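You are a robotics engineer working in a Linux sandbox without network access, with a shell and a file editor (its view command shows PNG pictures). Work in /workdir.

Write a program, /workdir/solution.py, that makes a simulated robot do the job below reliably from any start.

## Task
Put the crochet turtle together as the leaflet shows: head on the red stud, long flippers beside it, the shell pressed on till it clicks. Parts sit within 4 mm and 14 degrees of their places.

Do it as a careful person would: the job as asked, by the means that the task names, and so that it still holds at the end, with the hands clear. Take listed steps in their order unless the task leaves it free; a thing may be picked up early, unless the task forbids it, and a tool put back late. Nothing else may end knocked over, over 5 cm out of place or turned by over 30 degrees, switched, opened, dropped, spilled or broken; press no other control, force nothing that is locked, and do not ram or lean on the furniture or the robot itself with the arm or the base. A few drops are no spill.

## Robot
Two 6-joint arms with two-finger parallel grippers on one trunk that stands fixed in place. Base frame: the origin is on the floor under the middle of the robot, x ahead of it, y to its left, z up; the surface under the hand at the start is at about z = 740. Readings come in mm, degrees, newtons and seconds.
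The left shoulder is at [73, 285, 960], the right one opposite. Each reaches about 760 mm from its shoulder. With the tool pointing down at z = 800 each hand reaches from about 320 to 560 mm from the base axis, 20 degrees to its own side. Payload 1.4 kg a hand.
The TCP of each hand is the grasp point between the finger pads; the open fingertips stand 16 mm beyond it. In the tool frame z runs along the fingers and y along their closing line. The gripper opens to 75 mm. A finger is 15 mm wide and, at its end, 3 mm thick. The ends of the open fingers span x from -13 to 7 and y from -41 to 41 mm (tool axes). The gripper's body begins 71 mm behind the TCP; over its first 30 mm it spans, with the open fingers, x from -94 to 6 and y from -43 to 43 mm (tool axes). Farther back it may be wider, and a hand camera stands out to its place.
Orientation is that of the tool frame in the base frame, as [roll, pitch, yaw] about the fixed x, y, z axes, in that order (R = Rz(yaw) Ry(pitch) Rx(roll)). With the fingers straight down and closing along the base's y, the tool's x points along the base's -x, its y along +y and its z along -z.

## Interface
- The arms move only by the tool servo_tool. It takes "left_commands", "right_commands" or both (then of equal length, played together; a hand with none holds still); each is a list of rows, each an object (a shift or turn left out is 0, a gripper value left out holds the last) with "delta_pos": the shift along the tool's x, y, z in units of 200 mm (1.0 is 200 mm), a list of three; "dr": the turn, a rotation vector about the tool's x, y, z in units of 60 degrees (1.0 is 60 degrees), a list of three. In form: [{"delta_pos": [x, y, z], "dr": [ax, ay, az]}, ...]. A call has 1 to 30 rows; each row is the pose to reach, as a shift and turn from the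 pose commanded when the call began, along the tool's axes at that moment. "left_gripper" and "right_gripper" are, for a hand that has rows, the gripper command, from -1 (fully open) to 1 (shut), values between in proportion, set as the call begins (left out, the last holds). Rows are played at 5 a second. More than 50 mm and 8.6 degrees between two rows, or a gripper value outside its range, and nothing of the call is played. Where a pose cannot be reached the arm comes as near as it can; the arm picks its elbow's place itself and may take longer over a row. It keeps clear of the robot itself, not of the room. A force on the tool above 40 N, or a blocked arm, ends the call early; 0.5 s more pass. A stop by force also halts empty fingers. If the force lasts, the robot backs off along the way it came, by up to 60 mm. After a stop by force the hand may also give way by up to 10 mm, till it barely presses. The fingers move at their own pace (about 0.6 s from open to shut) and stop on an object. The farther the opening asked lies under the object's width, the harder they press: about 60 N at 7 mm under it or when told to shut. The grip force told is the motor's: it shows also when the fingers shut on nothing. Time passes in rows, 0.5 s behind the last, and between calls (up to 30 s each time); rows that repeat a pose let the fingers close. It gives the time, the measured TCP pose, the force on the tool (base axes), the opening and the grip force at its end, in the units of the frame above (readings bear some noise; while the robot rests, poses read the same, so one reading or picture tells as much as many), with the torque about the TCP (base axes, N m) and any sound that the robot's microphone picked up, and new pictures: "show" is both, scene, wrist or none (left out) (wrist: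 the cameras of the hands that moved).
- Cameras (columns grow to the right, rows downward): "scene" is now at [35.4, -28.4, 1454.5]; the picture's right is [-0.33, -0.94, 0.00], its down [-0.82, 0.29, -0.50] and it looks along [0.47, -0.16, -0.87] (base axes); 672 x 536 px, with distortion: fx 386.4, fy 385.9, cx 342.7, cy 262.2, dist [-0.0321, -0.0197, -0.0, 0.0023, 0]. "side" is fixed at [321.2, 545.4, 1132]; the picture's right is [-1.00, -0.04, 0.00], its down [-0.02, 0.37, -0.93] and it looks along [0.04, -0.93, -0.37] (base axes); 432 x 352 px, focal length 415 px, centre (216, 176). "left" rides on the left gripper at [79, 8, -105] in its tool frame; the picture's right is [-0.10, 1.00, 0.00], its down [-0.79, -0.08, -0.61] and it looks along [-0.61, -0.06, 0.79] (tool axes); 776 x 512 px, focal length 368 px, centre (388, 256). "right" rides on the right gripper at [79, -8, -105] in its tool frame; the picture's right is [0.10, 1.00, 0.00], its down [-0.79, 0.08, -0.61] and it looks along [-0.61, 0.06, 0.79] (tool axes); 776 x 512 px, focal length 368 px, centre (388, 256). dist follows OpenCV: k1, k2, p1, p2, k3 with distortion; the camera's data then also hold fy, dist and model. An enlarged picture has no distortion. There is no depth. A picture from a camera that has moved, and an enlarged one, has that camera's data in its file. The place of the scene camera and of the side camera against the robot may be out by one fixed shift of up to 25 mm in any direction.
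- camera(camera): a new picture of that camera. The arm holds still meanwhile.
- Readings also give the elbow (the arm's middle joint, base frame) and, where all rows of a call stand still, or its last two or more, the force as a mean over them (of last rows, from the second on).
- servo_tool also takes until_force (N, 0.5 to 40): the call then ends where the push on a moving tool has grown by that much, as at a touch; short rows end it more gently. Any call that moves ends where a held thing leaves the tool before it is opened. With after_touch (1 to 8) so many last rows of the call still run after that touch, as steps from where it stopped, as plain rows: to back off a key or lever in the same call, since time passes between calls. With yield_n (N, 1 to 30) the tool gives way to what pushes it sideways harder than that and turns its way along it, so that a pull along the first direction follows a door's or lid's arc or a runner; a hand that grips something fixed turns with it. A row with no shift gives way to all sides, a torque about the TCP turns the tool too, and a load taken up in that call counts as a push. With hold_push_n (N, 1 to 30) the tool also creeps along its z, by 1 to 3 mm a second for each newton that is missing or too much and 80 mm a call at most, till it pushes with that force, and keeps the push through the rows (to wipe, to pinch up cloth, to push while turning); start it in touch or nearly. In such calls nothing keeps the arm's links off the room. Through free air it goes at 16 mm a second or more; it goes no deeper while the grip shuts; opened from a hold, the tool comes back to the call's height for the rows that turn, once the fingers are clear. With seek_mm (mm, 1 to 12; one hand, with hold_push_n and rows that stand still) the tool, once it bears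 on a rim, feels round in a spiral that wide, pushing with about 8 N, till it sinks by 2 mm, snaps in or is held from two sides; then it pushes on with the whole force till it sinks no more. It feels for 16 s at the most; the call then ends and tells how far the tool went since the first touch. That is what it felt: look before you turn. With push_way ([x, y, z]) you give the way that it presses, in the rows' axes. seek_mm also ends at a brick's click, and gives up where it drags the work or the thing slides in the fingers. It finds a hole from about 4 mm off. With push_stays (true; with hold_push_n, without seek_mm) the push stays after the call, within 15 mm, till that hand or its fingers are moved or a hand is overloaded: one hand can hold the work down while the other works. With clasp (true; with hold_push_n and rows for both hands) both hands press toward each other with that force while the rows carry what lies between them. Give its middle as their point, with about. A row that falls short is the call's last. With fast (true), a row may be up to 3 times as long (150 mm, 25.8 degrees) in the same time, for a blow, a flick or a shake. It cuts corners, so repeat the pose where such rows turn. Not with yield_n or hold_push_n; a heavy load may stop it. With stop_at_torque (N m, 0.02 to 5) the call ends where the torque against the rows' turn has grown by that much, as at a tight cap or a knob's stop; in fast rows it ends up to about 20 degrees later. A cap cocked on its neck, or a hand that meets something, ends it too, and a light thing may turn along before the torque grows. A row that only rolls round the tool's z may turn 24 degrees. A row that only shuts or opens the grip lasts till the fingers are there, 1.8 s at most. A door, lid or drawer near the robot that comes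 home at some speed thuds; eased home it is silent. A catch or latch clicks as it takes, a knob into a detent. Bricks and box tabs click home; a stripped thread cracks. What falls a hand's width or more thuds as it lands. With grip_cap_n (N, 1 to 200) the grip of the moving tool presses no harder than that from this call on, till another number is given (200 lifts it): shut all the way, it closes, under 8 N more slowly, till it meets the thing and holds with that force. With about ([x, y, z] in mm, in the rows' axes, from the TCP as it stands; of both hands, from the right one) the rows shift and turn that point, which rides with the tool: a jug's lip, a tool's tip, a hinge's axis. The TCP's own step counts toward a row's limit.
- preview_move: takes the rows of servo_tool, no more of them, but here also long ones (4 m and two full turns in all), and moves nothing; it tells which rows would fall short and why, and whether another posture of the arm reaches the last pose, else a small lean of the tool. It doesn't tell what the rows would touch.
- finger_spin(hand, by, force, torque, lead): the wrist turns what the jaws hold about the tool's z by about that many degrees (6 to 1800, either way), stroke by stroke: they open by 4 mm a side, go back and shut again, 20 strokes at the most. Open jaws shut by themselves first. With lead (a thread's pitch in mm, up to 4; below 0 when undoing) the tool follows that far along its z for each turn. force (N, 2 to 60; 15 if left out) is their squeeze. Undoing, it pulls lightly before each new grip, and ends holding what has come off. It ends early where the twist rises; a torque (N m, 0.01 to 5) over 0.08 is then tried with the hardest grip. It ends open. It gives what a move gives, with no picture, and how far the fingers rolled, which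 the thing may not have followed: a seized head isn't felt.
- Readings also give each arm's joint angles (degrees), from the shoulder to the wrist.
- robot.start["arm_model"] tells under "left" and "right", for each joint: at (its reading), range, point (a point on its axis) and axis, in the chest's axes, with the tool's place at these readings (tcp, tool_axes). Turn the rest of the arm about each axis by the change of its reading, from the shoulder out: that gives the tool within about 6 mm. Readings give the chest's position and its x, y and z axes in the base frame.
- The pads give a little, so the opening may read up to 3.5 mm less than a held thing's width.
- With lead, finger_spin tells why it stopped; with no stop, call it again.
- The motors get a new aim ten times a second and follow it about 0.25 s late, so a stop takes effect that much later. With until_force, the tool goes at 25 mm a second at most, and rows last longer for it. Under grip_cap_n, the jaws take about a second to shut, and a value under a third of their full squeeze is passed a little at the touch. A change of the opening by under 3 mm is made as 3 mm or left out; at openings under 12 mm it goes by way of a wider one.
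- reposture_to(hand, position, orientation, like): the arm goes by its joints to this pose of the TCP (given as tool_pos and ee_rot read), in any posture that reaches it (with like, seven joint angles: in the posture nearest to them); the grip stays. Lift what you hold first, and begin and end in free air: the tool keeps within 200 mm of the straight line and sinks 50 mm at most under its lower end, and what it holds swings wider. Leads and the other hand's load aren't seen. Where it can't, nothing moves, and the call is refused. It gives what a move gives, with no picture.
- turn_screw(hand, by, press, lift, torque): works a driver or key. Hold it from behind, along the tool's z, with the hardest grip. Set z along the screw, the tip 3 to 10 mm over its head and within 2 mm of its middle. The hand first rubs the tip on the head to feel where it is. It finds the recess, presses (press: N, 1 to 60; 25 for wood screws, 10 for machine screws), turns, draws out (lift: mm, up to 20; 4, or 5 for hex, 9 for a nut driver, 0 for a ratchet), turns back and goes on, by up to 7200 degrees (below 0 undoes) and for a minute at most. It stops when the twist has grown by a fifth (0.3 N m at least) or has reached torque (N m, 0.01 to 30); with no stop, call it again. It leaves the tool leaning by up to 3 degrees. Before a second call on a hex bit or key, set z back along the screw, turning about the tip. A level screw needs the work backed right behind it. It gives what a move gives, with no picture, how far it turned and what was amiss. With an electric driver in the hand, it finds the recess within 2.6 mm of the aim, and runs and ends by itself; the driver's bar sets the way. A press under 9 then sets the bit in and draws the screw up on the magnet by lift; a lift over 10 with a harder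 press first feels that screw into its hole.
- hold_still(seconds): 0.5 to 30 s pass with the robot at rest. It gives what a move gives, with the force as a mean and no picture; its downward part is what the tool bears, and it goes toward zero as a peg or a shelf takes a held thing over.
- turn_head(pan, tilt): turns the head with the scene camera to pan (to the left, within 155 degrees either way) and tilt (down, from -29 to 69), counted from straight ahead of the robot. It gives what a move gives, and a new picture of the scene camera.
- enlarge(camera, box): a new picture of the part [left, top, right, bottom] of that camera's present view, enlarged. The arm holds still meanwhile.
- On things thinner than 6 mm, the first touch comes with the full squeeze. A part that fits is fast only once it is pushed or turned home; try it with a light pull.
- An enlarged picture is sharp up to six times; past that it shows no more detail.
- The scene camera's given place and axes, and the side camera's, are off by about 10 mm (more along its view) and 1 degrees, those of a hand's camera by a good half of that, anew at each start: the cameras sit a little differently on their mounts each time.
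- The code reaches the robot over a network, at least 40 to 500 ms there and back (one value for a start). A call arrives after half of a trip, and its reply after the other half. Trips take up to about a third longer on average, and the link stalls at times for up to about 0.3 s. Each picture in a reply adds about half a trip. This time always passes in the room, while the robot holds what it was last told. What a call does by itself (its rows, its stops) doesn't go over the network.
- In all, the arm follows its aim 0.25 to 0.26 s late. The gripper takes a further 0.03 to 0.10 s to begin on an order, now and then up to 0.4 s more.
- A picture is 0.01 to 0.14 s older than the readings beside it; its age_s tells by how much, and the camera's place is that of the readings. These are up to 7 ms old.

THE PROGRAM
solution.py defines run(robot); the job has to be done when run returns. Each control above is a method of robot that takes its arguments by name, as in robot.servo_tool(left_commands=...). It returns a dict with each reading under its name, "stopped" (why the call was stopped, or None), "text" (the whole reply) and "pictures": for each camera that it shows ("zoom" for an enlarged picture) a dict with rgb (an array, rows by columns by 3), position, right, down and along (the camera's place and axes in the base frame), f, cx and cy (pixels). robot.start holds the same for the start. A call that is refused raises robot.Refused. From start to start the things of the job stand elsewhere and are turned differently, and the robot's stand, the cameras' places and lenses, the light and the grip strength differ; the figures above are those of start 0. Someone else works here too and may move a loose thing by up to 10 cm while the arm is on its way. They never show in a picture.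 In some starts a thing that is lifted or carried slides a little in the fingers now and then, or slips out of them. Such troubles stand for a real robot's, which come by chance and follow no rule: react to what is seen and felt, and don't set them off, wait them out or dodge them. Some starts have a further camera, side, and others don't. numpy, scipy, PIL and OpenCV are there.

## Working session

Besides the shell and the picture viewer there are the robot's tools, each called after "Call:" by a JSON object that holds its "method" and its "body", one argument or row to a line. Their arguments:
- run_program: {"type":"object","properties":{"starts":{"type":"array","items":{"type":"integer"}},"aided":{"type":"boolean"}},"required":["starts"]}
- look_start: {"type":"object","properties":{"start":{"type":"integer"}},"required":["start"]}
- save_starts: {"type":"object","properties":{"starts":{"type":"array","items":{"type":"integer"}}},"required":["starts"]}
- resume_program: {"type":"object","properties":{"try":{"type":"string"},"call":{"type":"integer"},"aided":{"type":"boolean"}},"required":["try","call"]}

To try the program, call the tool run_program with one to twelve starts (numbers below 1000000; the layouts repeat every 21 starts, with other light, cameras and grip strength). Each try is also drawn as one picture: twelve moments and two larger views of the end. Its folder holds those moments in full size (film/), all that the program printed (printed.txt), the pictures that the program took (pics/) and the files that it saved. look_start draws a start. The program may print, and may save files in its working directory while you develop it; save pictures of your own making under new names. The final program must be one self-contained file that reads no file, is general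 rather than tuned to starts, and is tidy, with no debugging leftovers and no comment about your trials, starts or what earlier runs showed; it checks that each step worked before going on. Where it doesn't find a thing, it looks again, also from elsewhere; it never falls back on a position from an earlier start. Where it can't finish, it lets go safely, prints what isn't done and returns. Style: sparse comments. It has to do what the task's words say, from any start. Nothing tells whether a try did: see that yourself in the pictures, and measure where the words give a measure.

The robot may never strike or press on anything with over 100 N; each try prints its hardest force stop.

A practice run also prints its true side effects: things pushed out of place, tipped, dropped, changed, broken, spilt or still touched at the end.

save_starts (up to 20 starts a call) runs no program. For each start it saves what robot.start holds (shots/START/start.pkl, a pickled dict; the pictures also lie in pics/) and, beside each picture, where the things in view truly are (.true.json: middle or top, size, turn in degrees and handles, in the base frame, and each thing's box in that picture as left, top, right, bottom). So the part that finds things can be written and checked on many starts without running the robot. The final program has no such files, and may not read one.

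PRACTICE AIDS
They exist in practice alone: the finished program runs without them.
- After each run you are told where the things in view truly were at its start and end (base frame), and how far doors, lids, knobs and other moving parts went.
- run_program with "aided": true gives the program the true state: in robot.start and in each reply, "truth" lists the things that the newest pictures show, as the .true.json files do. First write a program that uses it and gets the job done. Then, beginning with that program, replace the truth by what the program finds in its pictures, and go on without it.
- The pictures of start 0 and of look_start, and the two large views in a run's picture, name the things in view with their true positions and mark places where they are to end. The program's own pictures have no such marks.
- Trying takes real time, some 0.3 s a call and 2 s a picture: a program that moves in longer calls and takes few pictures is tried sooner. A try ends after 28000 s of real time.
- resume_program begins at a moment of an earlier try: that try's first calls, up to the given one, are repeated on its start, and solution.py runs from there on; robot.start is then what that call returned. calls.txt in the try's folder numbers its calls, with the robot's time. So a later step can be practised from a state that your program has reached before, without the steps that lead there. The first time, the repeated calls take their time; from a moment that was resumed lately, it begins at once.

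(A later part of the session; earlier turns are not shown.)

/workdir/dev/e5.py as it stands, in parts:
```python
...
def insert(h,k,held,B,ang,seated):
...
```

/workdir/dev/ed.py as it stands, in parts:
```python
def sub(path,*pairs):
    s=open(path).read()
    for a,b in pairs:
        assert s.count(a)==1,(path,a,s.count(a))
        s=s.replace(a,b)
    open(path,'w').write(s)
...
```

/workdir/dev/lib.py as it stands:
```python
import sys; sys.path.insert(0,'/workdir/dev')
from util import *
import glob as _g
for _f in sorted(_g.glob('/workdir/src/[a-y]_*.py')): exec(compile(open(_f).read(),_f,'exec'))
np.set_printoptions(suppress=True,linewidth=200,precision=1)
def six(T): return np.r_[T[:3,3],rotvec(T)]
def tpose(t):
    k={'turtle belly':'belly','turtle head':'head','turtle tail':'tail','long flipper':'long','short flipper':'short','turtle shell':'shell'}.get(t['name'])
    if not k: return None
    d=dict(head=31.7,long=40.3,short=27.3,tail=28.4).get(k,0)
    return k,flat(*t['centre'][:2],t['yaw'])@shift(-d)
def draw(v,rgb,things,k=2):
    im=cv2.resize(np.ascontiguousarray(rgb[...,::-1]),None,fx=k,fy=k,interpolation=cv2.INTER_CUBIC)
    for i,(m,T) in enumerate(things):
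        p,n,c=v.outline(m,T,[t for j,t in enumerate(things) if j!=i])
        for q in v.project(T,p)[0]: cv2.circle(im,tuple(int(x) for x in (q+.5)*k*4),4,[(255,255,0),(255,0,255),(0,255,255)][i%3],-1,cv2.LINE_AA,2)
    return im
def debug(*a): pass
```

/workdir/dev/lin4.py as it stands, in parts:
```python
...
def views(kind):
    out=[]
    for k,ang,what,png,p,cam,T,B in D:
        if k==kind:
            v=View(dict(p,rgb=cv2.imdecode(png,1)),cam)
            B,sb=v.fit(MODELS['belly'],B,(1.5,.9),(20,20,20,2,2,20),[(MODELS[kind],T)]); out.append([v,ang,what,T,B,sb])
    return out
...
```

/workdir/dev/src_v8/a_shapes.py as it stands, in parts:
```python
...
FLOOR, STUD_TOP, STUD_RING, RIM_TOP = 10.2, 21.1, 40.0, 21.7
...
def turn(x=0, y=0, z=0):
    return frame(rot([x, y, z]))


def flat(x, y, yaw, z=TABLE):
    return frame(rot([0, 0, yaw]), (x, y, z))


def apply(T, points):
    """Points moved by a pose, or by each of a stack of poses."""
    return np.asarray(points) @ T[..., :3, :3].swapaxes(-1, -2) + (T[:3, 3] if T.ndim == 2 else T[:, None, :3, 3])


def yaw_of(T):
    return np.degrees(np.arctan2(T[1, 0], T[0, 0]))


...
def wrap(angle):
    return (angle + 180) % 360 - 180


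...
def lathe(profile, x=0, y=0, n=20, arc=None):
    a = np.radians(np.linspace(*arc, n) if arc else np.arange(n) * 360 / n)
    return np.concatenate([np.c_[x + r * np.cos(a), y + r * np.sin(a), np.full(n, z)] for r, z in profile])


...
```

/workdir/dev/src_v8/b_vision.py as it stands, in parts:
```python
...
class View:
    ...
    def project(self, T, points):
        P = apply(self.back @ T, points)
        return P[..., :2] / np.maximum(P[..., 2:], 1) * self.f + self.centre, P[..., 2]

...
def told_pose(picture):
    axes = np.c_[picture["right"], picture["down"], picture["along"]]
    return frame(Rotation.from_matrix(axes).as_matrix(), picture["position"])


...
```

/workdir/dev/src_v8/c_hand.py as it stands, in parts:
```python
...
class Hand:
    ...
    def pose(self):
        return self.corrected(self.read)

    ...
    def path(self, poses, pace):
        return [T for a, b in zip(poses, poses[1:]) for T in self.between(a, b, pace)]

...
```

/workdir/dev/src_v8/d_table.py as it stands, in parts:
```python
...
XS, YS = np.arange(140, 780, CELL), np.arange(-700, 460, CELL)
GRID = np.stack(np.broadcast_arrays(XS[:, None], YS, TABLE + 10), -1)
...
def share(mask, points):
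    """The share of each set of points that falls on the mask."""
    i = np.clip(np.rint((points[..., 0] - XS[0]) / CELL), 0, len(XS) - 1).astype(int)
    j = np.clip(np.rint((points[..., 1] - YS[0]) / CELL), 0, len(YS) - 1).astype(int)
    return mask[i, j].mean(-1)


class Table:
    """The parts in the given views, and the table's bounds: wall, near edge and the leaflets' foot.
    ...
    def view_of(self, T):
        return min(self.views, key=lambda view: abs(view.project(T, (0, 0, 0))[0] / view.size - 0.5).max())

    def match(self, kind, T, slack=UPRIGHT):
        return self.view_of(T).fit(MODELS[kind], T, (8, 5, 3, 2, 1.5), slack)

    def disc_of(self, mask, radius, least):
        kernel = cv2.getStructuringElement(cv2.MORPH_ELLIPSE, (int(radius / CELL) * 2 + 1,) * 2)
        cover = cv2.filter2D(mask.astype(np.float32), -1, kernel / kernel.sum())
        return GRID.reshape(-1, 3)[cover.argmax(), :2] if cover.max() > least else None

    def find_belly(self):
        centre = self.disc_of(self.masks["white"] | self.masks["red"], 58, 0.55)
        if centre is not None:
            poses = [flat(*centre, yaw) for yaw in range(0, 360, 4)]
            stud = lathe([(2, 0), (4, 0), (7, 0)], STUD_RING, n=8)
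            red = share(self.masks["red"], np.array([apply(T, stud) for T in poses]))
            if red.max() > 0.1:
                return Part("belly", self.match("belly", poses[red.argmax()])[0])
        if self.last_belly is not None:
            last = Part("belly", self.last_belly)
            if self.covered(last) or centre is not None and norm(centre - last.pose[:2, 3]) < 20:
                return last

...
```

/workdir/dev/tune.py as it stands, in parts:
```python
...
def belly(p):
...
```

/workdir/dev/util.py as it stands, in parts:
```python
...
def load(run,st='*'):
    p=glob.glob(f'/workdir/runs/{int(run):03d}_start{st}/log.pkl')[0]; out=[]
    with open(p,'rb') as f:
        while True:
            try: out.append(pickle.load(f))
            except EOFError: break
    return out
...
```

```bash
cd /workdir && cat dev/show.py; ls runs/026_start68/pics | head -20; ls runs/026_start68/pics | wc -l; for s in 68 70 77; do echo == $s; awk '{printf "%s%s ", $1, substr($4,1,1)}' runs/026_start$s/calls.txt | head -c 1500; echo; done
```

```text
"""python dev/show.py run start n1 n2 ... : the last fit of each model drawn on those pictures"""
exec(open('/workdir/dev/lib.py').read())
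def fits(run,st):
    out=[]
    with open(glob.glob(f'/workdir/runs/{int(run):03d}_start{st}/fits.pkl')[0],'rb') as f:
        while True:
            try: out.append(pickle.load(f))
            except EOFError: return out
if __name__=='__main__':
    L=load(sys.argv[1],sys.argv[2]); F=fits(sys.argv[1],sys.argv[2]); ims=[]
    for a in sys.argv[3:]:
        n=int(a.rstrip('p')); p=pic(L[n][3]); fs=[f for f in F if f[0]==n and f[2] in MODELS]; im=np.ascontiguousarray(p['rgb'][...,::-1])
        if fs and not a.endswith('p'):
            keep=[f for i,f in enumerate(fs) if not any(g[2]==f[2] and norm((g[4]-f[4])[:3,3])<25 for g in fs[i+1:])]
            keep=[f for f in keep if np.allclose(f[1],fs[-1][1])]
            im=draw(View(p,fs[-1][1]),p['rgb'],[(MODELS[f[2]],f[4]) for f in keep],1)
        im=cv2.resize(im,(776,512)); cv2.putText(im,a,(4,16),0,.6,(0,255,255),1); ims.append(im)
    if len(ims)%2 and len(ims)>1: ims.append(ims[0]*0)
    cv2.imwrite('v/s.png',np.vstack([np.hstack(ims[i:i+2]) for i in range(0,len(ims),2)]))
000_left.json
000_left.png
000_right.json
000_right.png
000_scene.json
000_scene.png
000_side.json
000_side.png
004_zoom.json
004_zoom.png
005_zoom.json
005_zoom.png
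006_scene.json
006_scene.png
007_zoom.json
007_zoom.png
008_zoom.json
008_zoom.png
011_zoom.json
011_zoom.png
312
== 68
1s 2s 3e 4e 5t 6e 7e 8s 9e 10s 11e 12e 13e 14e 15s 16e 17s 18e 19e 20e 21e 22s 23e 24s 25e 26s 27s 28s 29s 30s 31s 32e 33s 34s 35e 36s 37s 38s 39s 40s 41e 42e 43s 44e 45s 46e 47s 48s 49s 50s 51s 52e 53s 54s 55s 56e 57s 58s 59s 60s 61s 62s 63s 64e 65e 66s 67e 68s 69e 70s 71s 72s 73s 74s 75s 76e 77s 78s 79s 80e 81s 82s 83s 84s 85s 86e 87e 88s 89e 90s 91e 92e 93s 94e 95s 96e 97s 98s 99s 100s 101s 102e 103s 104s 105e 106s 107s 108s 109s 110s 111e 112s 113s 114s 115e 116s 117e 118s 119e 120s 121e 122s 123e 124s 125e 126s 127e 128s 129e 130s 131e 132s 133e 134s 135e 136s 137e 138s 139e 140s 141s 142s 143e 144s 145e 146e 147s 148e 149s 150e 151s 152s 153s 154s 155s 156s 157e 158s 159s 160e 161s 162s 163s 164e 165s 166e 167s 168e 169s 170e 171s 172e 173s 174e 175s 176e 177s 178s 179s 180e 181s 182s 183e 184e 185s 186e 187s 188e 189s 190s 191s 192s 193s 194e 195s 196s 197e 198s 199e 200s 201e 202s 203e 204s 205e 206s 207e 208s 209e 210s 211s 212s 213e 214s 215e 216e 217s 218e 219s 220e 221s 222s 223s 224s 225s 226e 227s 228s 229e 230s 231s 232e 233s 234e 235s 236e 237s 238e 239s 240e 241s 242e 243s 244s 245s 246e 247s 248s 249e 250e 251s 252e 253s 254e 255s 256s 257s 258s 259s 260e 261s 262s 263s 264e 265s 266s 267s 268s 269s 270s 271e 272e 273s 274s 275e 276s 277e 278s 279s 280s 281s 282e 283s 284s 285s 286e 287s 288s 289e 290s 291e 292s 293e 294s 295e 296s 297e 298s 299e 300s 301s 302s 303e 304s 305s 306e 307e 308s 309e 310s 311e 312s 313s 314s 315s 316e 317s 318s 319e 320s 321s 322
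== 70
1s 2s 3e 4e 5t 6e 7e 8s 9e 10s 11e 12e 13e 14e 15s 16e 17s 18e 19s 20s 21s 22s 23s 24e 25s 26s 27e 28s 29s 30s 31s 32s 33s 34s 35e 36e 37s 38e 39s 40e 41s 42s 43s 44s 45e 46s 47s 48e 49s 50s 51s 52s 53s 54s 55e 56e 57s 58e 59s 60e 61e 62e 63e 64s 65e 66s 67e 68s 69s 70s 71s 72s 73s 74e 75s 76s 77e 78s 79s 80e 81s 82e 83s 84e 85s 86e 87s 88e 89s 90e 91s 92e 93s 94e 95s 96s 97s 98e 99s 100e 101e 102s 103s 104e 105s 106e 107s 108s 109s 110s 111s 112e 113s 114e 115s 116s 117s 118s 119s 120s 121e 122e 123s 124e 125s 126e 127s 128s 129s 130s 131s 132e 133s 134s 135e 136s 137s 138e 139s 140e 141s 142e 143s 144e 145s 146e 147s 148e 149s 150e 151s 152s 153s 154e 155s 156e 157e 158s 159e 160s 161s 162e 163e 164s 165e 166s 167e 168s 169s 170s 171s 172s 173e 174s 175s 176e 177s 178s 179s 180s 181s 182s 183e 184e 185s 186s 187e 188s 189e 190s 191s 192s 193s 194s 195s 196s 197s 198e 199s 200s 201s 202e 203s 204e 205s 206e 207s 208e 209s 210e 211s 212e 213s 214e 215s 216e 217s 218e 219s 220e 221s 222s 223s 224e 225s 226s 227e 228e 229s 230e 231s 232e 233s 234s 235s 236s 237s 238s 239e 240s 241s 242e 243s 244s 245s 246e 247s 248s 249e 250s 251e 252s 253e 254s 255e 256s 257e 258s 259e 260s 261s 262s 263e 264s 265s 266e 267e 268s 269e 270s 271e 272s 273s 274s 275s 276s 277e 278s 279s 280e 281s 282s 283s 284s 285s 286s 287e 288e 289s 290s 291e 292s 293e 294s 295s 296s 297s 298s 299e 300s 301s 302e 303s 304s 305s 306e 307s 308s 309s 310e 311s 312e 313s 314e 315s 316e 317s 318e 319s 320e 321s 322
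== 77
1s 2s 3e 4e 5t 6e 7e 8s 9e 10s 11e 12e 13e 14e 15s 16e 17s 18e 19e 20e 21e 22s 23e 24s 25e 26e 27s 28e 29s 30e 31s 32s 33s 34s 35s 36e 37s 38s 39e 40s 41s 42s 43s 44s 45s 46e 47e 48s 49e 50s 51e 52s 53s 54s 55s 56e 57s 58e 59s 60s 61s 62s 63s 64s 65e 66e 67s 68e 69s 70e 71s 72s 73s 74s 75s 76e 77s 78s 79e 80s 81s 82e 83s 84e 85s 86e 87s 88e 89s 90e 91s 92e 93s 94s 95s 96e 97s 98e 99e 100s 101e 102s 103e 104s 105s 106s 107e 108s 109s 110e 111s 112s 113e 114s 115e 116s 117e 118s 119e 120s 121e 122s 123e 124s 125s 126s 127e 128s 129s 130e 131e 132s 133e 134s 135e 136s 137s 138s 139s 140s 141e 142s 143s 144e 145s 146s 147s 148e 149s 150e 151s 152e 153s 154e 155s 156e 157s 158e 159s 160e 161s 162e 163s 164e 165s 166s 167s 168e 169s 170e 171e 172s 173s 174e 175s 176e 177s 178s 179s 180s 181s 182e 183s 184s 185e 186s 187s 188s 189s 190s 191s 192s 193e 194e 195s 196e 197s 198e 199s 200s 201s 202s 203s 204e 205s 206s 207e 208s 209s 210s 211e 212s 213e 214s 215e 216s 217e 218s 219e 220s 221e 222s 223e 224s 225e 226s 227s 228s 229e 230s 231e 232e 233s 234e 235s 236e 237s 238s 239s 240s 241s 242e 243s 244s 245s 246e 247s 248s 249e 250s 251e 252s 253e 254s 255e 256s 257e 258s 259e 260s 261s 262s 263e 264s 265s 266e 267e 268s 269s 270e 271s 272e 273s 274s 275s 276s 277s 278e 279s 280s 281e 282s 283s 284e 285s 286e 287s 288e 289s 290e 291s 292e 293s 294e 295s 296s 297s 298e 299s 300s 301e 302e 303s 304e 305s 306e 307s 308e 309s 310e 311s 312s 313s 314s 315e 316s 317s 318e 319s 320s 321s 322
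```

```bash
cd /workdir && cat dev/t_66.py; cat dev/lib.py; cat dev/util.py; head -90 runs/027_start82/calls.txt | awk '{printf "%s:%s:%s ", $1,$2,$4}'; ls runs/027_start82/pics | grep png | head -60 | tr '\n' ' '
```

```text
exec(open('/workdir/dev/lib.py').read())
import types, json
L=load(22,66); S=dict(L[0][3]); S['pictures']={c:pic(S,c) for c in S['pictures']}
rb=types.SimpleNamespace(start=S); H=[Hand(rb,n) for n in('left','right')]
def P(n,d='runs/021_start66'):
    p=json.load(open(f'{d}/pics/{n:03d}_zoom.json')); p['rgb']=cv2.imread(f'{d}/pics/{n:03d}_zoom.png')[...,::-1].copy(); return p
anchor=np.array([-19,-37.6,14.7])
for n,filled in ((16,[]),(43,[]),(69,[]),(92,[]),(135,SEATS[:1]),(158,SEATS[:1]),(197,SEATS[:2]),(202,SEATS[:2]),(225,SEATS[:1]),(250,[]),(288,[]),(327,[]),(553,SEATS[:2]),(558,SEATS[:2]),(563,SEATS[:2])):
    ps=[P(n),P(n+1)]; t=Table([View(p,shift(*anchor)@told_pose(p)) for p in ps],filled,None)
    print(n,[(p.kind,p.pose[:2,3].round().tolist(),round(yaw_of(p.pose))) for p in t.parts()], 'near',t.near,'wall',t.wall,'far',np.interp([-300,-200,-150,-100,0,100],YS,t.far))
    pl=Planner(t,H,defaultdict(Counter))
    try: m=pl.next_move(); print('   ->',m.hand.name,m.part.kind,m.grasp.angles,m.part.pose[:2,3],m.goal[:2,3],round(yaw_of(m.goal)),m.seat)
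    except Trouble as e:
        print('  ',e)
        part=[p for p in t.loose if p.kind=='long'][0]
        for h in H:
            for g in grasps('long',LEANS):
                tools=part.pose@g.pose
                sp=min(h.spare(tools),h.spare(tools@shift(z=-STAND_OFF)))
                pts=h.outline(tools,hand_outline(g.opening)); ab=h.outline(tools@shift(z=-STAND_OFF),hand_outline(g.opening))
                c=(gap(pts,t.parts(part)),t.room(pts),t.room(ab))
                if sp>-6 and min(c)>-15: print('     ',h.name,g.angles,round(sp,1),np.array(c))
import sys; sys.path.insert(0,'/workdir/dev')
from util import *
import glob as _g
for _f in sorted(_g.glob('/workdir/src/[a-y]_*.py')): exec(compile(open(_f).read(),_f,'exec'))
np.set_printoptions(suppress=True,linewidth=200,precision=1)
def six(T): return np.r_[T[:3,3],rotvec(T)]
def tpose(t):
    k={'turtle belly':'belly','turtle head':'head','turtle tail':'tail','long flipper':'long','short flipper':'short','turtle shell':'shell'}.get(t['name'])
    if not k: return None
    d=dict(head=31.7,long=40.3,short=27.3,tail=28.4).get(k,0)
    return k,flat(*t['centre'][:2],t['yaw'])@shift(-d)
def draw(v,rgb,things,k=2):
    im=cv2.resize(np.ascontiguousarray(rgb[...,::-1]),None,fx=k,fy=k,interpolation=cv2.INTER_CUBIC)
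    for i,(m,T) in enumerate(things):
        p,n,c=v.outline(m,T,[t for j,t in enumerate(things) if j!=i])
        for q in v.project(T,p)[0]: cv2.circle(im,tuple(int(x) for x in (q+.5)*k*4),4,[(255,255,0),(255,0,255),(0,255,255)][i%3],-1,cv2.LINE_AA,2)
    return im
def debug(*a): pass
import pickle, cv2, numpy as np, glob
def load(run,st='*'):
    p=glob.glob(f'/workdir/runs/{int(run):03d}_start{st}/log.pkl')[0]; out=[]
    with open(p,'rb') as f:
        while True:
            try: out.append(pickle.load(f))
            except EOFError: break
    return out
def pic(o,c=None):
    if c is None: c=list(o['pictures'])[0]
    p=dict(o['pictures'][c]); p['rgb']=cv2.imdecode(p.pop('jpg'),1)[...,::-1].copy(); return p
def sheet(ims,path,cols=4,w=388,labels=None):
    out=[]
    for i,im in enumerate(ims):
        h=int(w*512/776); a=cv2.resize(np.ascontiguousarray(im[...,::-1]),(w,h),interpolation=cv2.INTER_AREA)
        if labels: cv2.putText(a,str(labels[i]),(3,14),0,.5,(0,255,255),1)
        out.append(a)
    while len(out)%cols: out.append(np.zeros_like(out[0]))
    cv2.imwrite(path,np.vstack([np.hstack(out[i:i+cols]) for i in range(0,len(out),cols)]))
1:3.7:servo_tool 2:7.1:servo_tool 3:7.5:enlarge 4:8.1:enlarge 5:9.7:turn_head 6:10.2:enlarge 7:10.8:enlarge 8:13.0:turn_head 9:13.6:enlarge 10:14.1:enlarge 11:16.2:turn_head 12:16.7:enlarge 13:17.3:enlarge 14:20.9:servo_tool 15:21.3:enlarge 16:24.7:servo_tool 17:28.0:servo_tool 18:28.4:enlarge 19:31.8:servo_tool 20:33.5:turn_head 21:34.1:enlarge 22:34.6:enlarge 23:36.9:turn_head 24:37.4:enlarge 25:38.0:enlarge 26:40.2:turn_head 27:40.7:enlarge 28:41.2:enlarge 29:44.9:servo_tool 30:45.2:enlarge 31:48.7:servo_tool 32:52.0:servo_tool 33:52.4:enlarge 34:55.9:servo_tool 35:57.8:turn_head 36:58.3:enlarge 37:58.8:enlarge 38:61.4:turn_head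 39:61.9:enlarge 40:62.4:enlarge 41:67.7:servo_tool 42:68.0:enlarge 43:73.8:servo_tool 44:75.6:turn_head 45:76.2:enlarge 46:76.7:enlarge 47:77.7:enlarge 48:78.2:enlarge 49:83.7:servo_tool 50:84.1:enlarge 51:90.0:servo_tool 52:90.4:enlarge 53:91.0:enlarge 54:93.5:turn_head 55:94.0:enlarge 56:94.5:enlarge 57:99.9:servo_tool 58:100.3:enlarge 59:106.4:servo_tool 60:106.8:enlarge 61:107.4:enlarge 62:108.4:enlarge 63:108.9:enlarge 64:114.5:servo_tool 65:114.9:enlarge 66:121.5:servo_tool 67:121.9:enlarge 68:122.5:enlarge 69:124.0:enlarge 70:124.5:enlarge 71:134.5:servo_tool 72:134.9:enlarge 73:136.9:servo_tool 74:137.2:enlarge 75:138.9:servo_tool 76:141.0:servo_tool 77:142.2:servo_tool 78:143.6:servo_tool 79:146.2:servo_tool 80:148.2:servo_tool 81:148.5:enlarge 82:150.1:servo_tool 83:155.3:servo_tool 84:156.6:servo_tool 85:157.0:enlarge 86:159.1:servo_tool 87:160.6:servo_tool 88:162.2:servo_tool 89:164.5:servo_tool 90:169.4:servo_tool 000_left.png 000_right.png 000_scene.png 000_side.png 004_zoom.png 005_zoom.png 006_scene.png 007_zoom.png 008_zoom.png 009_scene.png 010_zoom.png 011_zoom.png 012_scene.png 013_zoom.png 014_zoom.png 016_zoom.png 021_zoom.png 023_scene.png 024_zoom.png 025_zoom.png 026_scene.png 027_zoom.png 028_zoom.png 029_scene.png 030_zoom.png 031_zoom.png 033_zoom.png 038_zoom.png 040_scene.png 041_zoom.png 042_zoom.png 043_scene.png 044_zoom.png 045_zoom.png 048_zoom.png 051_scene.png 052_zoom.png 053_zoom.png 054_zoom.png 055_zoom.png 058_zoom.png 061_zoom.png 062_zoom.png 063_scene.png 064_zoom.png 065_zoom.png 068_zoom.png 071_zoom.png 072_zoom.png 073_zoom.png 074_zoom.png 077_zoom.png 080_zoom.png 081_zoom.png 082_zoom.png 083_zoom.png 086_zoom.png 088_zoom.png 096_zoom.png 101_zoom.png 
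```

View /workdir/runs/027_start82/film.png

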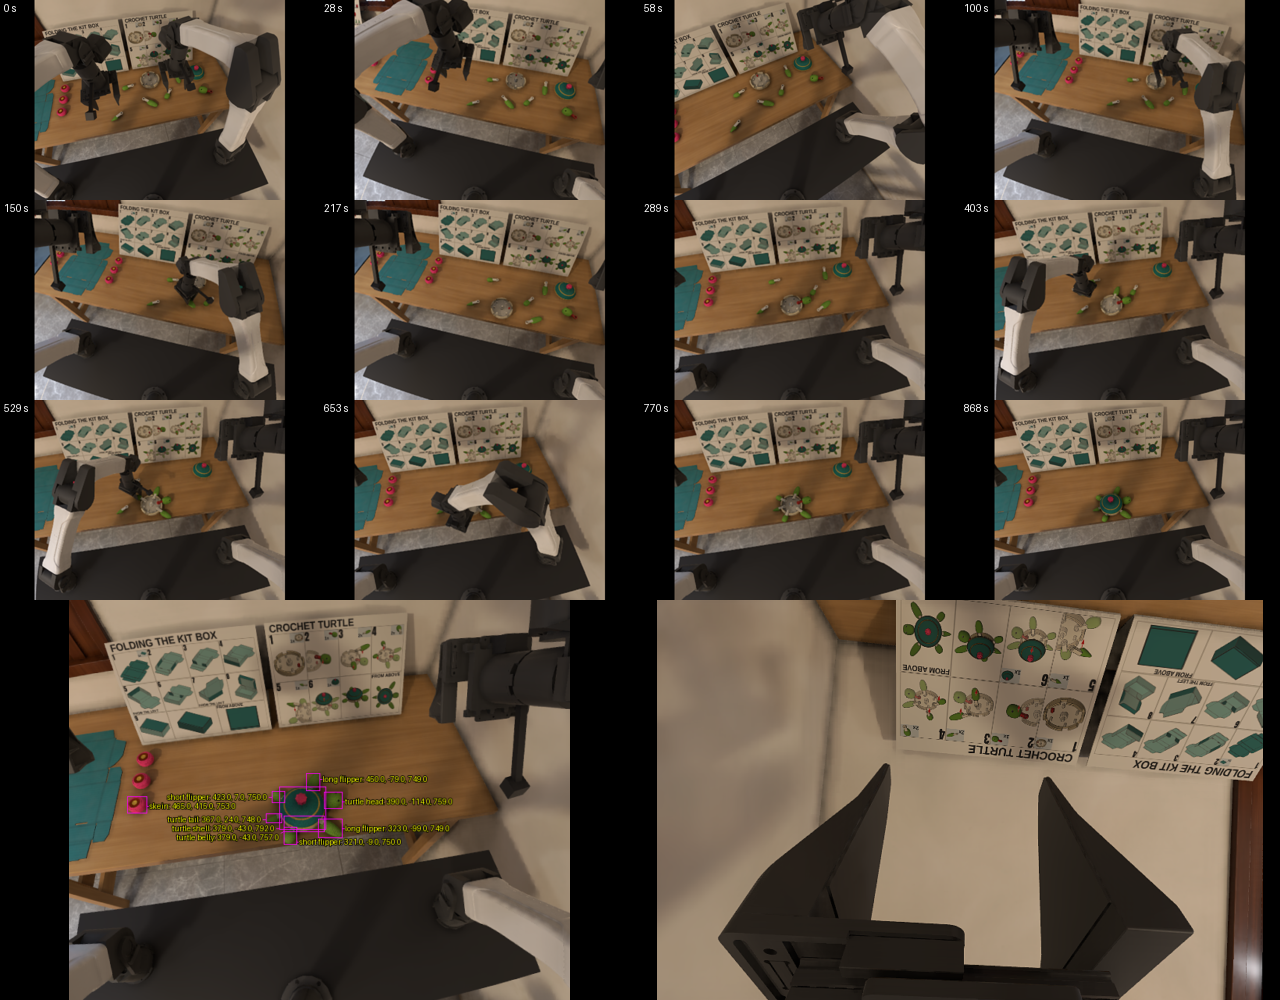

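```bash
cd /workdir && export OMP_NUM_THREADS=1 OPENBLAS_NUM_THREADS=1 && cat > dev/t_82.py <<'EOF'
exec(open('/workdir/dev/lib.py').read())
import json
def P(n,d='runs/027_start82'):
    p=json.load(open(f'{d}/pics/{n:03d}_zoom.json')); p['rgb']=cv2.imread(f'{d}/pics/{n:03d}_zoom.png')[...,::-1].copy(); return p
ims=[]
for ns in ((7,8),(10,11),(13,14),(24,25),(41,42),(44,45),(52,53),(54,55),(61,62),(64,65),(71,72),(73,74),(80,81),(82,83)):
    ps=[P(n) for n in ns]; t=Table([View(p,told_pose(p)) for p in ps],[],None)
    c=t.disc_of(t.masks['white']|t.masks['red'],58,0.0)
    k=cv2.getStructuringElement(cv2.MORPH_ELLIPSE,(59,59)); cover=cv2.filter2D((t.masks['white']|t.masks['red']).astype(np.float32),-1,k/k.sum()).max()
    stud = lathe([(2, 0), (4, 0), (7, 0)], STUD_RING, n=8)
    red=share(t.masks['red'],np.array([apply(flat(*c,y),stud) for y in range(0,360,4)]))
    print(ns,'centre',c,'cover %.2f red %.2f'%(cover,red.max()),red.argmax()*4,'n red',t.masks['red'][abs(XS-c[0])<70][:,abs(YS-c[1])<70].sum(), t.belly and (t.belly.pose[:3,3],round(yaw_of(t.belly.pose))))
    if ns[0] in (7,13,44):
        v=t.view_of(flat(*c,0)); q=v.project(flat(*c,0),(0,0,10))[0].astype(int); im=ps[t.views.index(v)]['rgb']
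        ims.append(cv2.resize(im[max(0,q[1]-70):q[1]+70,max(0,q[0]-70):q[0]+70,::-1],(420,420),interpolation=cv2.INTER_CUBIC))
        i,j=int((c[0]-XS[0])/2),int((c[1]-YS[0])/2)
        lab=np.zeros(GRID.shape[:2]+(3,),np.uint8)
        for n,col in dict(wood=(40,90,140),green=(0,200,0),white=(255,255,255),teal=(160,160,0),red=(0,0,255)).items(): lab[t.masks[n]]=col
        ims.append(cv2.resize(lab[i-45:i+45,j-45:j+45][::-1,::-1],(420,420),interpolation=cv2.INTER_NEAREST))
cv2.imwrite('v/s82.png',np.vstack([np.hstack(ims[0::2]),np.hstack(ims[1::2])]))
EOF
python dev/t_82.py
```

```text
(7, 8) centre [608. -76.] cover 0.99 red 0.08 0 n red 27 None
(10, 11) centre [618. -80.] cover 0.99 red 0.04 0 n red 18 None
(13, 14) centre [596. -74.] cover 0.99 red 0.08 0 n red 31 None
(24, 25) centre [608. -76.] cover 0.99 red 0.04 0 n red 26 None
(41, 42) centre [616. -80.] cover 0.99 red 0.04 0 n red 17 None
(44, 45) centre [598. -74.] cover 0.99 red 0.25 0 n red 31 (array([599.9, -77.7, 740.1]), 2)
(52, 53) centre [618. -80.] cover 0.99 red 0.04 0 n red 17 None
(54, 55) centre [616. -80.] cover 0.99 red 0.04 0 n red 17 None
(61, 62) centre [618. -80.] cover 0.99 red 0.04 0 n red 17 None
(64, 65) centre [596. -74.] cover 0.99 red 0.08 0 n red 31 None
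(71, 72) centre [596. -74.] cover 0.99 red 0.08 0 n red 31 None
(73, 74) centre [598. -74.] cover 0.99 red 0.17 0 n red 30 (array([599.5, -76.1, 740. ]), 2)
(80, 81) centre [598. -74.] cover 0.99 red 0.25 0 n red 31 (array([599.5, -76.3, 740.1]), 2)
(82, 83) centre [596. -74.] cover 0.99 red 0.08 0 n red 31 None
```

View /workdir/v/s82.png

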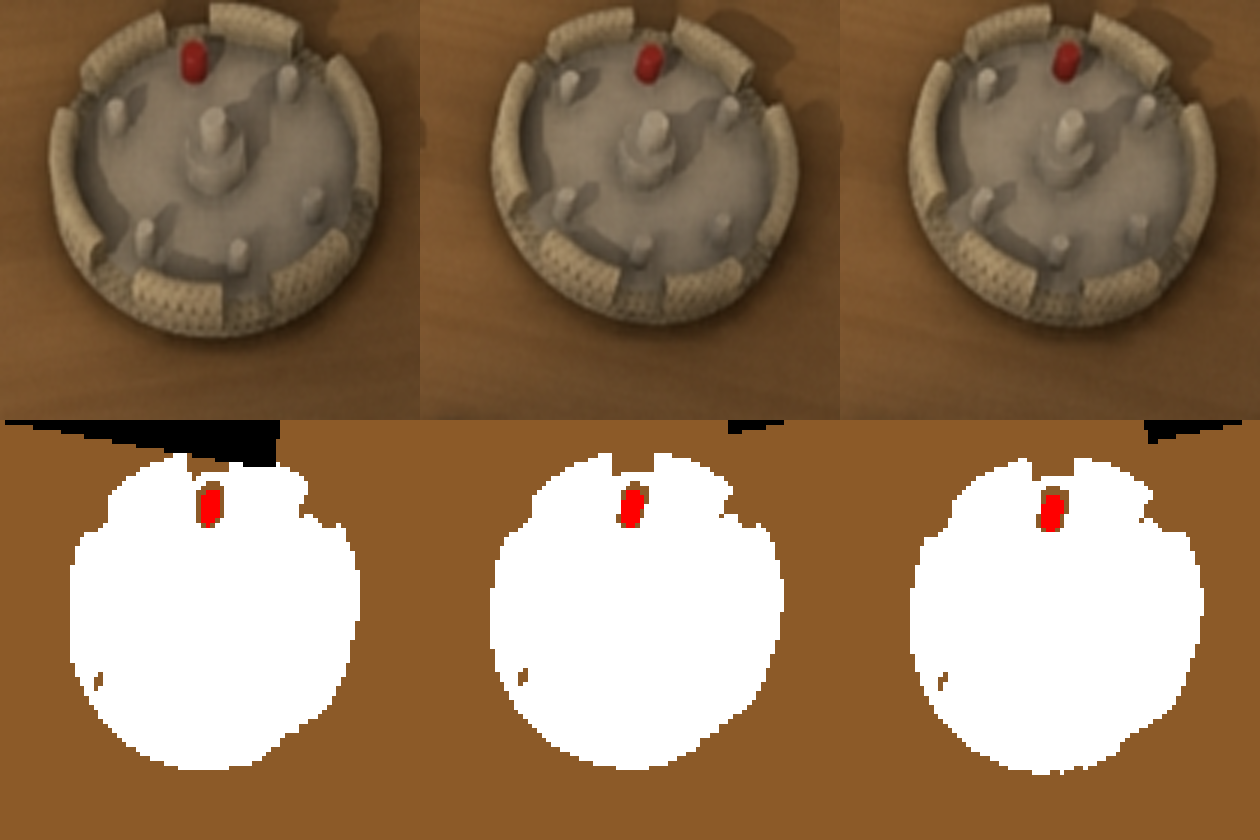

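```bash
cd /workdir && export OMP_NUM_THREADS=1 OPENBLAS_NUM_THREADS=1 && for d in runs/026_* runs/027_*; do echo -n "$(basename $d):$(grep -c turn_head $d/calls.txt) "; done; echo; cat runs/027_start82/pics/007_zoom.json | head -c 600; echo; cat runs/027_start82/pics/016_zoom.json | head -c 400; echo; ls shots | tr '\n' ' '; ls dev; du -sh runs; df -h . | tail -1
```

```text
026_start67:1 026_start68:1 026_start69:1 026_start70:1 026_start71:1 026_start72:1 026_start73:1 026_start74:1 026_start75:1 026_start76:1 026_start77:1 026_start78:1 027_start79:1 027_start80:1 027_start81:1 027_start82:11 027_start83:1 027_start84:1 027_start85:1 027_start86:1 027_start87:1 
{"position": [39.4, -15.2, 1454.9], "right": [-0.1749, -0.9846, 0.0], "down": [-0.8522, 0.1514, -0.5008], "along": [0.4931, -0.0876, -0.8656], "f": 803.3, "cx": 25.3, "cy": 264.6, "age_s": 0.035}
{"position": [233.1, -173.7, 1118.6], "right": [-0.1004, 0.9948, -0.0141], "down": [0.665, 0.0777, 0.7428], "along": [0.7401, 0.0652, -0.6693], "f": 367.9, "cx": 388.0, "cy": 256.0, "age_s": 0.022}
0 1 10 11 12 13 14 15 16 17 18 19 2 3 4 5 6 7 8 9 belly.json
belly.pkl
bl1.py
brief.sh
cal.py
cal2.py
dbg.py
e1.py
e2.py
e3.py
e4.py
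e5.py
e6.py
ed.py
eye.py
final_a.py
fingcal.py
finger.json
fitfing.py
fitshape.py
geo.py
hd1.py
hd2.py
hd3.py
hd4.py
hd5.py
hd6.py
hd7.py
head.json
head.pkl
hy2.py
hy3.py
hyst.py
inhand.pkl
inject.py
kin.py
lib.py
limbs.pkl
lin.py
lin2.py
lin3.py
lin4.py
linv.py
long.json
long.pkl
plot.py
q1.py
q2.py
q3.py
q4.py
q5.py
rec.py
replay.py
shapes.py
shell.json
shell.pkl
short.json
short.pkl
short.py
show.py
src_v1
src_v2
src_v3
src_v4
src_v5
src_v6
src_v7
src_v8
surv_data.py
sz.py
t_54.py
t_54b.py
t_66.py
t_82.py
t_drop.py
t_plan.py
t_rest.py
t_rest2.py
t_site.py
t_surv.py
tables.pkl
tail.json
tail.pkl
thr.py
tune.py
util.py
wound.py
x0.py
z1.py
z2.py
8.5G	runs
/dev/vda        252G   10G   72G  13% /
```

```bash
cd /workdir && export OMP_NUM_THREADS=1 OPENBLAS_NUM_THREADS=1 && python - <<'EOF'
import sys; sys.path.insert(0,'dev')
from ed import sub
sub('src/d_table.py',("""            stud = lathe([(2, 0), (4, 0), (7, 0)], STUD_RING, n=8)
            red = share(self.masks["red"], np.array([apply(T, stud) for T in poses]))
            if red.max() > 0.1:
""","""            spoke = [(STUD_RING + x, y, 0) for x in range(-14, 21, 2) for y in range(-6, 7, 2)]
            red = share(self.masks["red"], apply(poses, spoke))
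            if red.max() > 0.04:
"""),("""            poses = [flat(*centre, yaw) for yaw in range(0, 360, 4)]
""","""            poses = np.array([flat(*centre, yaw) for yaw in range(0, 360, 4)])
"""))
EOF
cat > dev/t_belly.py <<'EOF'
exec(open('/workdir/dev/lib.py').read())
import json,os
def P(f):
    p=json.load(open(f)); p['rgb']=cv2.imread(f[:-4]+'png')[...,::-1].copy(); return p
def old(t):
    centre = t.disc_of(t.masks["white"] | t.masks["red"], 58, 0.55)
    if centre is None: return None,0,0
    poses = np.array([flat(*centre, yaw) for yaw in range(0, 360, 4)])
    red = share(t.masks["red"], apply(poses, lathe([(2, 0), (4, 0), (7, 0)], STUD_RING, n=8)))
    new = share(t.masks["red"], apply(poses, [(STUD_RING + x, y, 0) for x in range(-14, 21, 2) for y in range(-6, 7, 2)]))
    return t.match("belly", poses[red.argmax()]),red.max(),new.max()
Table.find_limbs=lambda s:[]; Table.find_shell=lambda s:None
for d in sys.argv[1:]:
    fs=[f for f in sorted(glob.glob(d+'/pics/*_zoom.json')) if json.load(open(f))['position'][2]>1400]
    rows=[]
    for a,b in zip(fs[0::2],fs[1::2]):
        ps=[P(a),P(b)]; t=Table([View(p,told_pose(p)) for p in ps],[],None)
        o,ro,rn=old(t)
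        if not t.belly or o is None: print('  NONE',a,ro,rn); continue
        sc=t.match('belly',t.belly.pose)[1]
        dy=wrap(yaw_of(o[0])-yaw_of(t.belly.pose)); dx=norm((o[0]-t.belly.pose)[:2,3])
        if abs(dy)>2 or dx>1.5: print('  DIFF',a,round(dy,1),round(dx,1),'old %.0f new %.0f'%(yaw_of(o[0]),yaw_of(t.belly.pose)),'scores %.2f %.2f'%(o[1],sc))
        rows.append((ro,rn,sc))
    r=np.array(rows); print(os.path.basename(d),len(r),'min old %.2f new %.2f score %.2f'%tuple(r.min(0)),flush=True)
EOF
(python dev/t_belly.py runs/026_* > /tmp/b1.txt 2>&1 &) ; python dev/t_belly.py runs/027_* > /tmp/b2.txt 2>&1; sleep 45; cat /tmp/b1.txt /tmp/b2.txt
```

```text
026_start67 16 min old 0.54 new 0.17 score 0.21
026_start68 17 min old 0.62 new 0.18 score 0.47
026_start69 14 min old 0.67 new 0.17 score 0.57
026_start70 19 min old 0.54 new 0.17 score 0.54
026_start71 16 min old 0.50 new 0.20 score 0.45
  DIFF runs/026_start72/pics/007_zoom.json 5.9 0.1 old -117 new -123 scores 0.47 0.65
  DIFF runs/026_start72/pics/013_zoom.json 5.8 0.1 old -117 new -123 scores 0.49 0.66
  DIFF runs/026_start72/pics/023_zoom.json 5.9 0.1 old -117 new -123 scores 0.47 0.64
  DIFF runs/026_start72/pics/084_zoom.json 10.3 0.0 old 83 new 72 scores 0.68 0.50
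  DIFF runs/026_start72/pics/108_zoom.json 11.0 0.1 old 83 new 72 scores 0.70 0.49
026_start72 17 min old 0.62 new 0.17 score 0.46
026_start73 16 min old 0.67 new 0.17 score 0.47
026_start74 16 min old 0.33 new 0.16 score 0.42
  DIFF runs/026_start75/pics/244_zoom.json -2.5 0.2 old -80 new -77 scores 0.29 0.29
026_start75 15 min old 0.38 new 0.16 score 0.28
026_start76 14 min old 0.62 new 0.18 score 0.26
026_start77 15 min old 0.50 new 0.17 score 0.35
026_start78 15 min old 0.62 new 0.17 score 0.43
  DIFF runs/027_start79/pics/016_zoom.json -0.8 1.6 old 87 new 88 scores 0.35 0.40
027_start79 17 min old 0.54 new 0.17 score 0.35
  DIFF runs/027_start80/pics/016_zoom.json -4.2 0.2 old -88 new -84 scores 0.57 0.52
027_start80 17 min old 0.46 new 0.17 score 0.36
027_start81 16 min old 0.29 new 0.18 score 0.54
  DIFF runs/027_start82/pics/246_zoom.json -3.2 0.0 old -81 new -78 scores 0.27 0.27
  DIFF runs/027_start82/pics/286_zoom.json -3.8 0.2 old -82 new -78 scores 0.24 0.23
  DIFF runs/027_start82/pics/313_zoom.json -3.6 0.2 old -82 new -78 scores 0.24 0.24
027_start82 30 min old 0.04 new 0.13 score 0.17
  DIFF runs/027_start83/pics/007_zoom.json 6.7 1.1 old 25 new 18 scores 0.61 0.61
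  DIFF runs/027_start83/pics/013_zoom.json 6.3 0.9 old 25 new 19 scores 0.59 0.58
  DIFF runs/027_start83/pics/016_zoom.json 6.7 1.0 old 25 new 18 scores 0.57 0.59
  DIFF runs/027_start83/pics/023_zoom.json 7.8 0.9 old 25 new 17 scores 0.60 0.43
  DIFF runs/027_start83/pics/054_zoom.json 7.4 0.9 old 25 new 18 scores 0.57 0.45
027_start83 17 min old 0.46 new 0.16 score 0.34
027_start84 16 min old 0.42 new 0.15 score 0.18
  DIFF runs/027_start85/pics/225_zoom.json -1.6 1.9 old -82 new -80 scores 0.30 0.35
027_start85 14 min old 0.62 new 0.18 score 0.30
  DIFF runs/027_start86/pics/187_zoom.json 4.3 2.1 old 80 new 75 scores 0.31 0.33
  DIFF runs/027_start86/pics/224_zoom.json 6.1 0.9 old 79 new 73 scores 0.29 0.26
027_start86 16 min old 0.46 new 0.17 score 0.23
027_start87 17 min old 0.50 new 0.17 score 0.33
```

```bash
cd /workdir && export OMP_NUM_THREADS=1 OPENBLAS_NUM_THREADS=1 && cat > dev/t_belly2.py <<'EOF'
exec(open('/workdir/dev/lib.py').read())
import json,os,time
TR={67:(-102,136),68:(-94,79),69:(-175,-88),70:(-88,-80),71:(-84,-40),72:(-123,83),73:(-155,136),74:(8,-39),75:(-71,-79),76:(173,104),77:(88,-24),78:(2,-79),
79:(87,-81),80:(-88,-82),81:(-10,-40),82:(3,-81),83:(25,-24),84:(90,79),85:(-135,-81),86:(-84,80),87:(-28,-15)}
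XY={67:(367,-229),68:(447,-50),69:(503,196),70:(533,-202),71:(550,-88),72:(501,-103),73:(409,-110),74:(331,-147),75:(412,-49),76:(489,31),77:(460,-100),78:(460,-18)}
def P(f):
    p=json.load(open(f)); p['rgb']=cv2.imread(f[:-4]+'png')[...,::-1].copy(); return p
SPOKE=[(STUD_RING + x, y, 0) for x in range(-14, 21, 2) for y in range(-6, 7, 2)]
RING=lathe([(2, 0), (4, 0), (7, 0)], STUD_RING, n=8)
def first(t,c,pts):
    poses = np.array([flat(*c, yaw) for yaw in range(0, 360, 4)])
    return poses[share(t.masks["red"], apply(poses, pts)).argmax()]
def variants(t):
    c = t.disc_of(t.masks["white"] | t.masks["red"], 58, 0.55)
    out={}
    out['old']=t.match('belly',first(t,c,RING))
    T=first(t,c,SPOKE); out['spoke']=t.match('belly',T)
    out['three']=max([out['spoke']]+[t.match('belly',T@turn(z=y)) for y in(-8,8)],key=by_score)
    B=out['spoke'][0]
    out['three2']=max([t.match('belly',B@turn(z=y)) for y in(0,-8,8)],key=by_score)
    red=GRID[t.masks['red']&(norm(GRID[...,:2]-c,axis=2)<60)].mean(0)
    eye=t.view_of(B).pose[:3,3]
    stud=red+(eye-red)*6/(eye-red)[2]
    d=stud-B[:3,3]; G=flat(*B[:2,3],np.degrees(np.arctan2(d[1],d[0])))
    out['par']=(G,0); out['parfit']=t.match('belly',G)
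    return out
Table.find_limbs=lambda s:[]; Table.find_shell=lambda s:None; Table.find_belly=lambda s:None
res=[]
for d in sys.argv[2:]:
    s=int(d.split('start')[1])
    fs=[f for f in sorted(glob.glob(d+'/pics/*_zoom.json')) if json.load(open(f))['position'][2]>1400]
    for a,b in zip(fs[0::2],fs[1::2]):
        ps=[P(a),P(b)]; t=Table([View(p,told_pose(p)) for p in ps],[],None)
        res.append((s,int(os.path.basename(a)[:3]),TR[s],{k:(yaw_of(v[0]),v[1],*v[0][:2,3]) for k,v in variants(t).items()}))
pickle.dump(res,open(sys.argv[1],'wb'))
EOF
(python dev/t_belly2.py /tmp/r1.pkl runs/026_* > /tmp/b1.txt 2>&1 &) ; python dev/t_belly2.py /tmp/r2.pkl runs/027_* > /tmp/b2.txt 2>&1; while pgrep -f t_belly2 >/dev/null; do sleep 3; done; cat /tmp/b1.txt /tmp/b2.txt; python - <<'EOF'
import pickle,numpy as np
R=pickle.load(open('/tmp/r1.pkl','rb'))+pickle.load(open('/tmp/r2.pkl','rb'))
wrap=lambda a:(a+180)%360-180
last={}
for s,n,tr,v in R: last[s]=v
for k in R[0][3]:
    e=[]
    for s,n,tr,v in R:
        moved=np.hypot(v['par'][2]-last[s]['par'][2],v['par'][3]-last[s]['par'][3])<15
        e.append(wrap(v[k][0]-tr[int(moved)]))
    e=abs(np.array(e)); print(k,'median %.1f p95 %.1f max %.1f  >4: %d of %d'%(np.median(e),np.percentile(e,95),e.max(),(e>4).sum(),len(e)),[(R[i][0],R[i][1],round(e[i])) for i in np.flatnonzero(e>4)][:14])
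EOF
```

```text
old median 0.5 p95 1.6 max 6.3  >4: 4 of 350 [(72, 7, 6), (72, 13, 6), (72, 23, 6), (72, 265, 6)]
spoke median 0.5 p95 1.9 max 11.2  >4: 11 of 350 [(72, 84, 11), (72, 108, 11), (72, 265, 6), (80, 16, 4), (83, 7, 7), (83, 13, 6), (83, 16, 7), (83, 23, 8), (83, 54, 7), (86, 187, 5), (86, 224, 7)]
three median 0.4 p95 1.4 max 3.0  >4: 0 of 350 []
three2 median 0.4 p95 1.7 max 9.0  >4: 3 of 350 [(82, 349, 9), (82, 424, 8), (82, 449, 8)]
par median 0.6 p95 2.4 max 4.9  >4: 5 of 350 [(82, 349, 5), (82, 374, 5), (82, 424, 5), (82, 449, 5), (82, 490, 5)]
parfit median 0.4 p95 1.3 max 2.2  >4: 0 of 350 []
```

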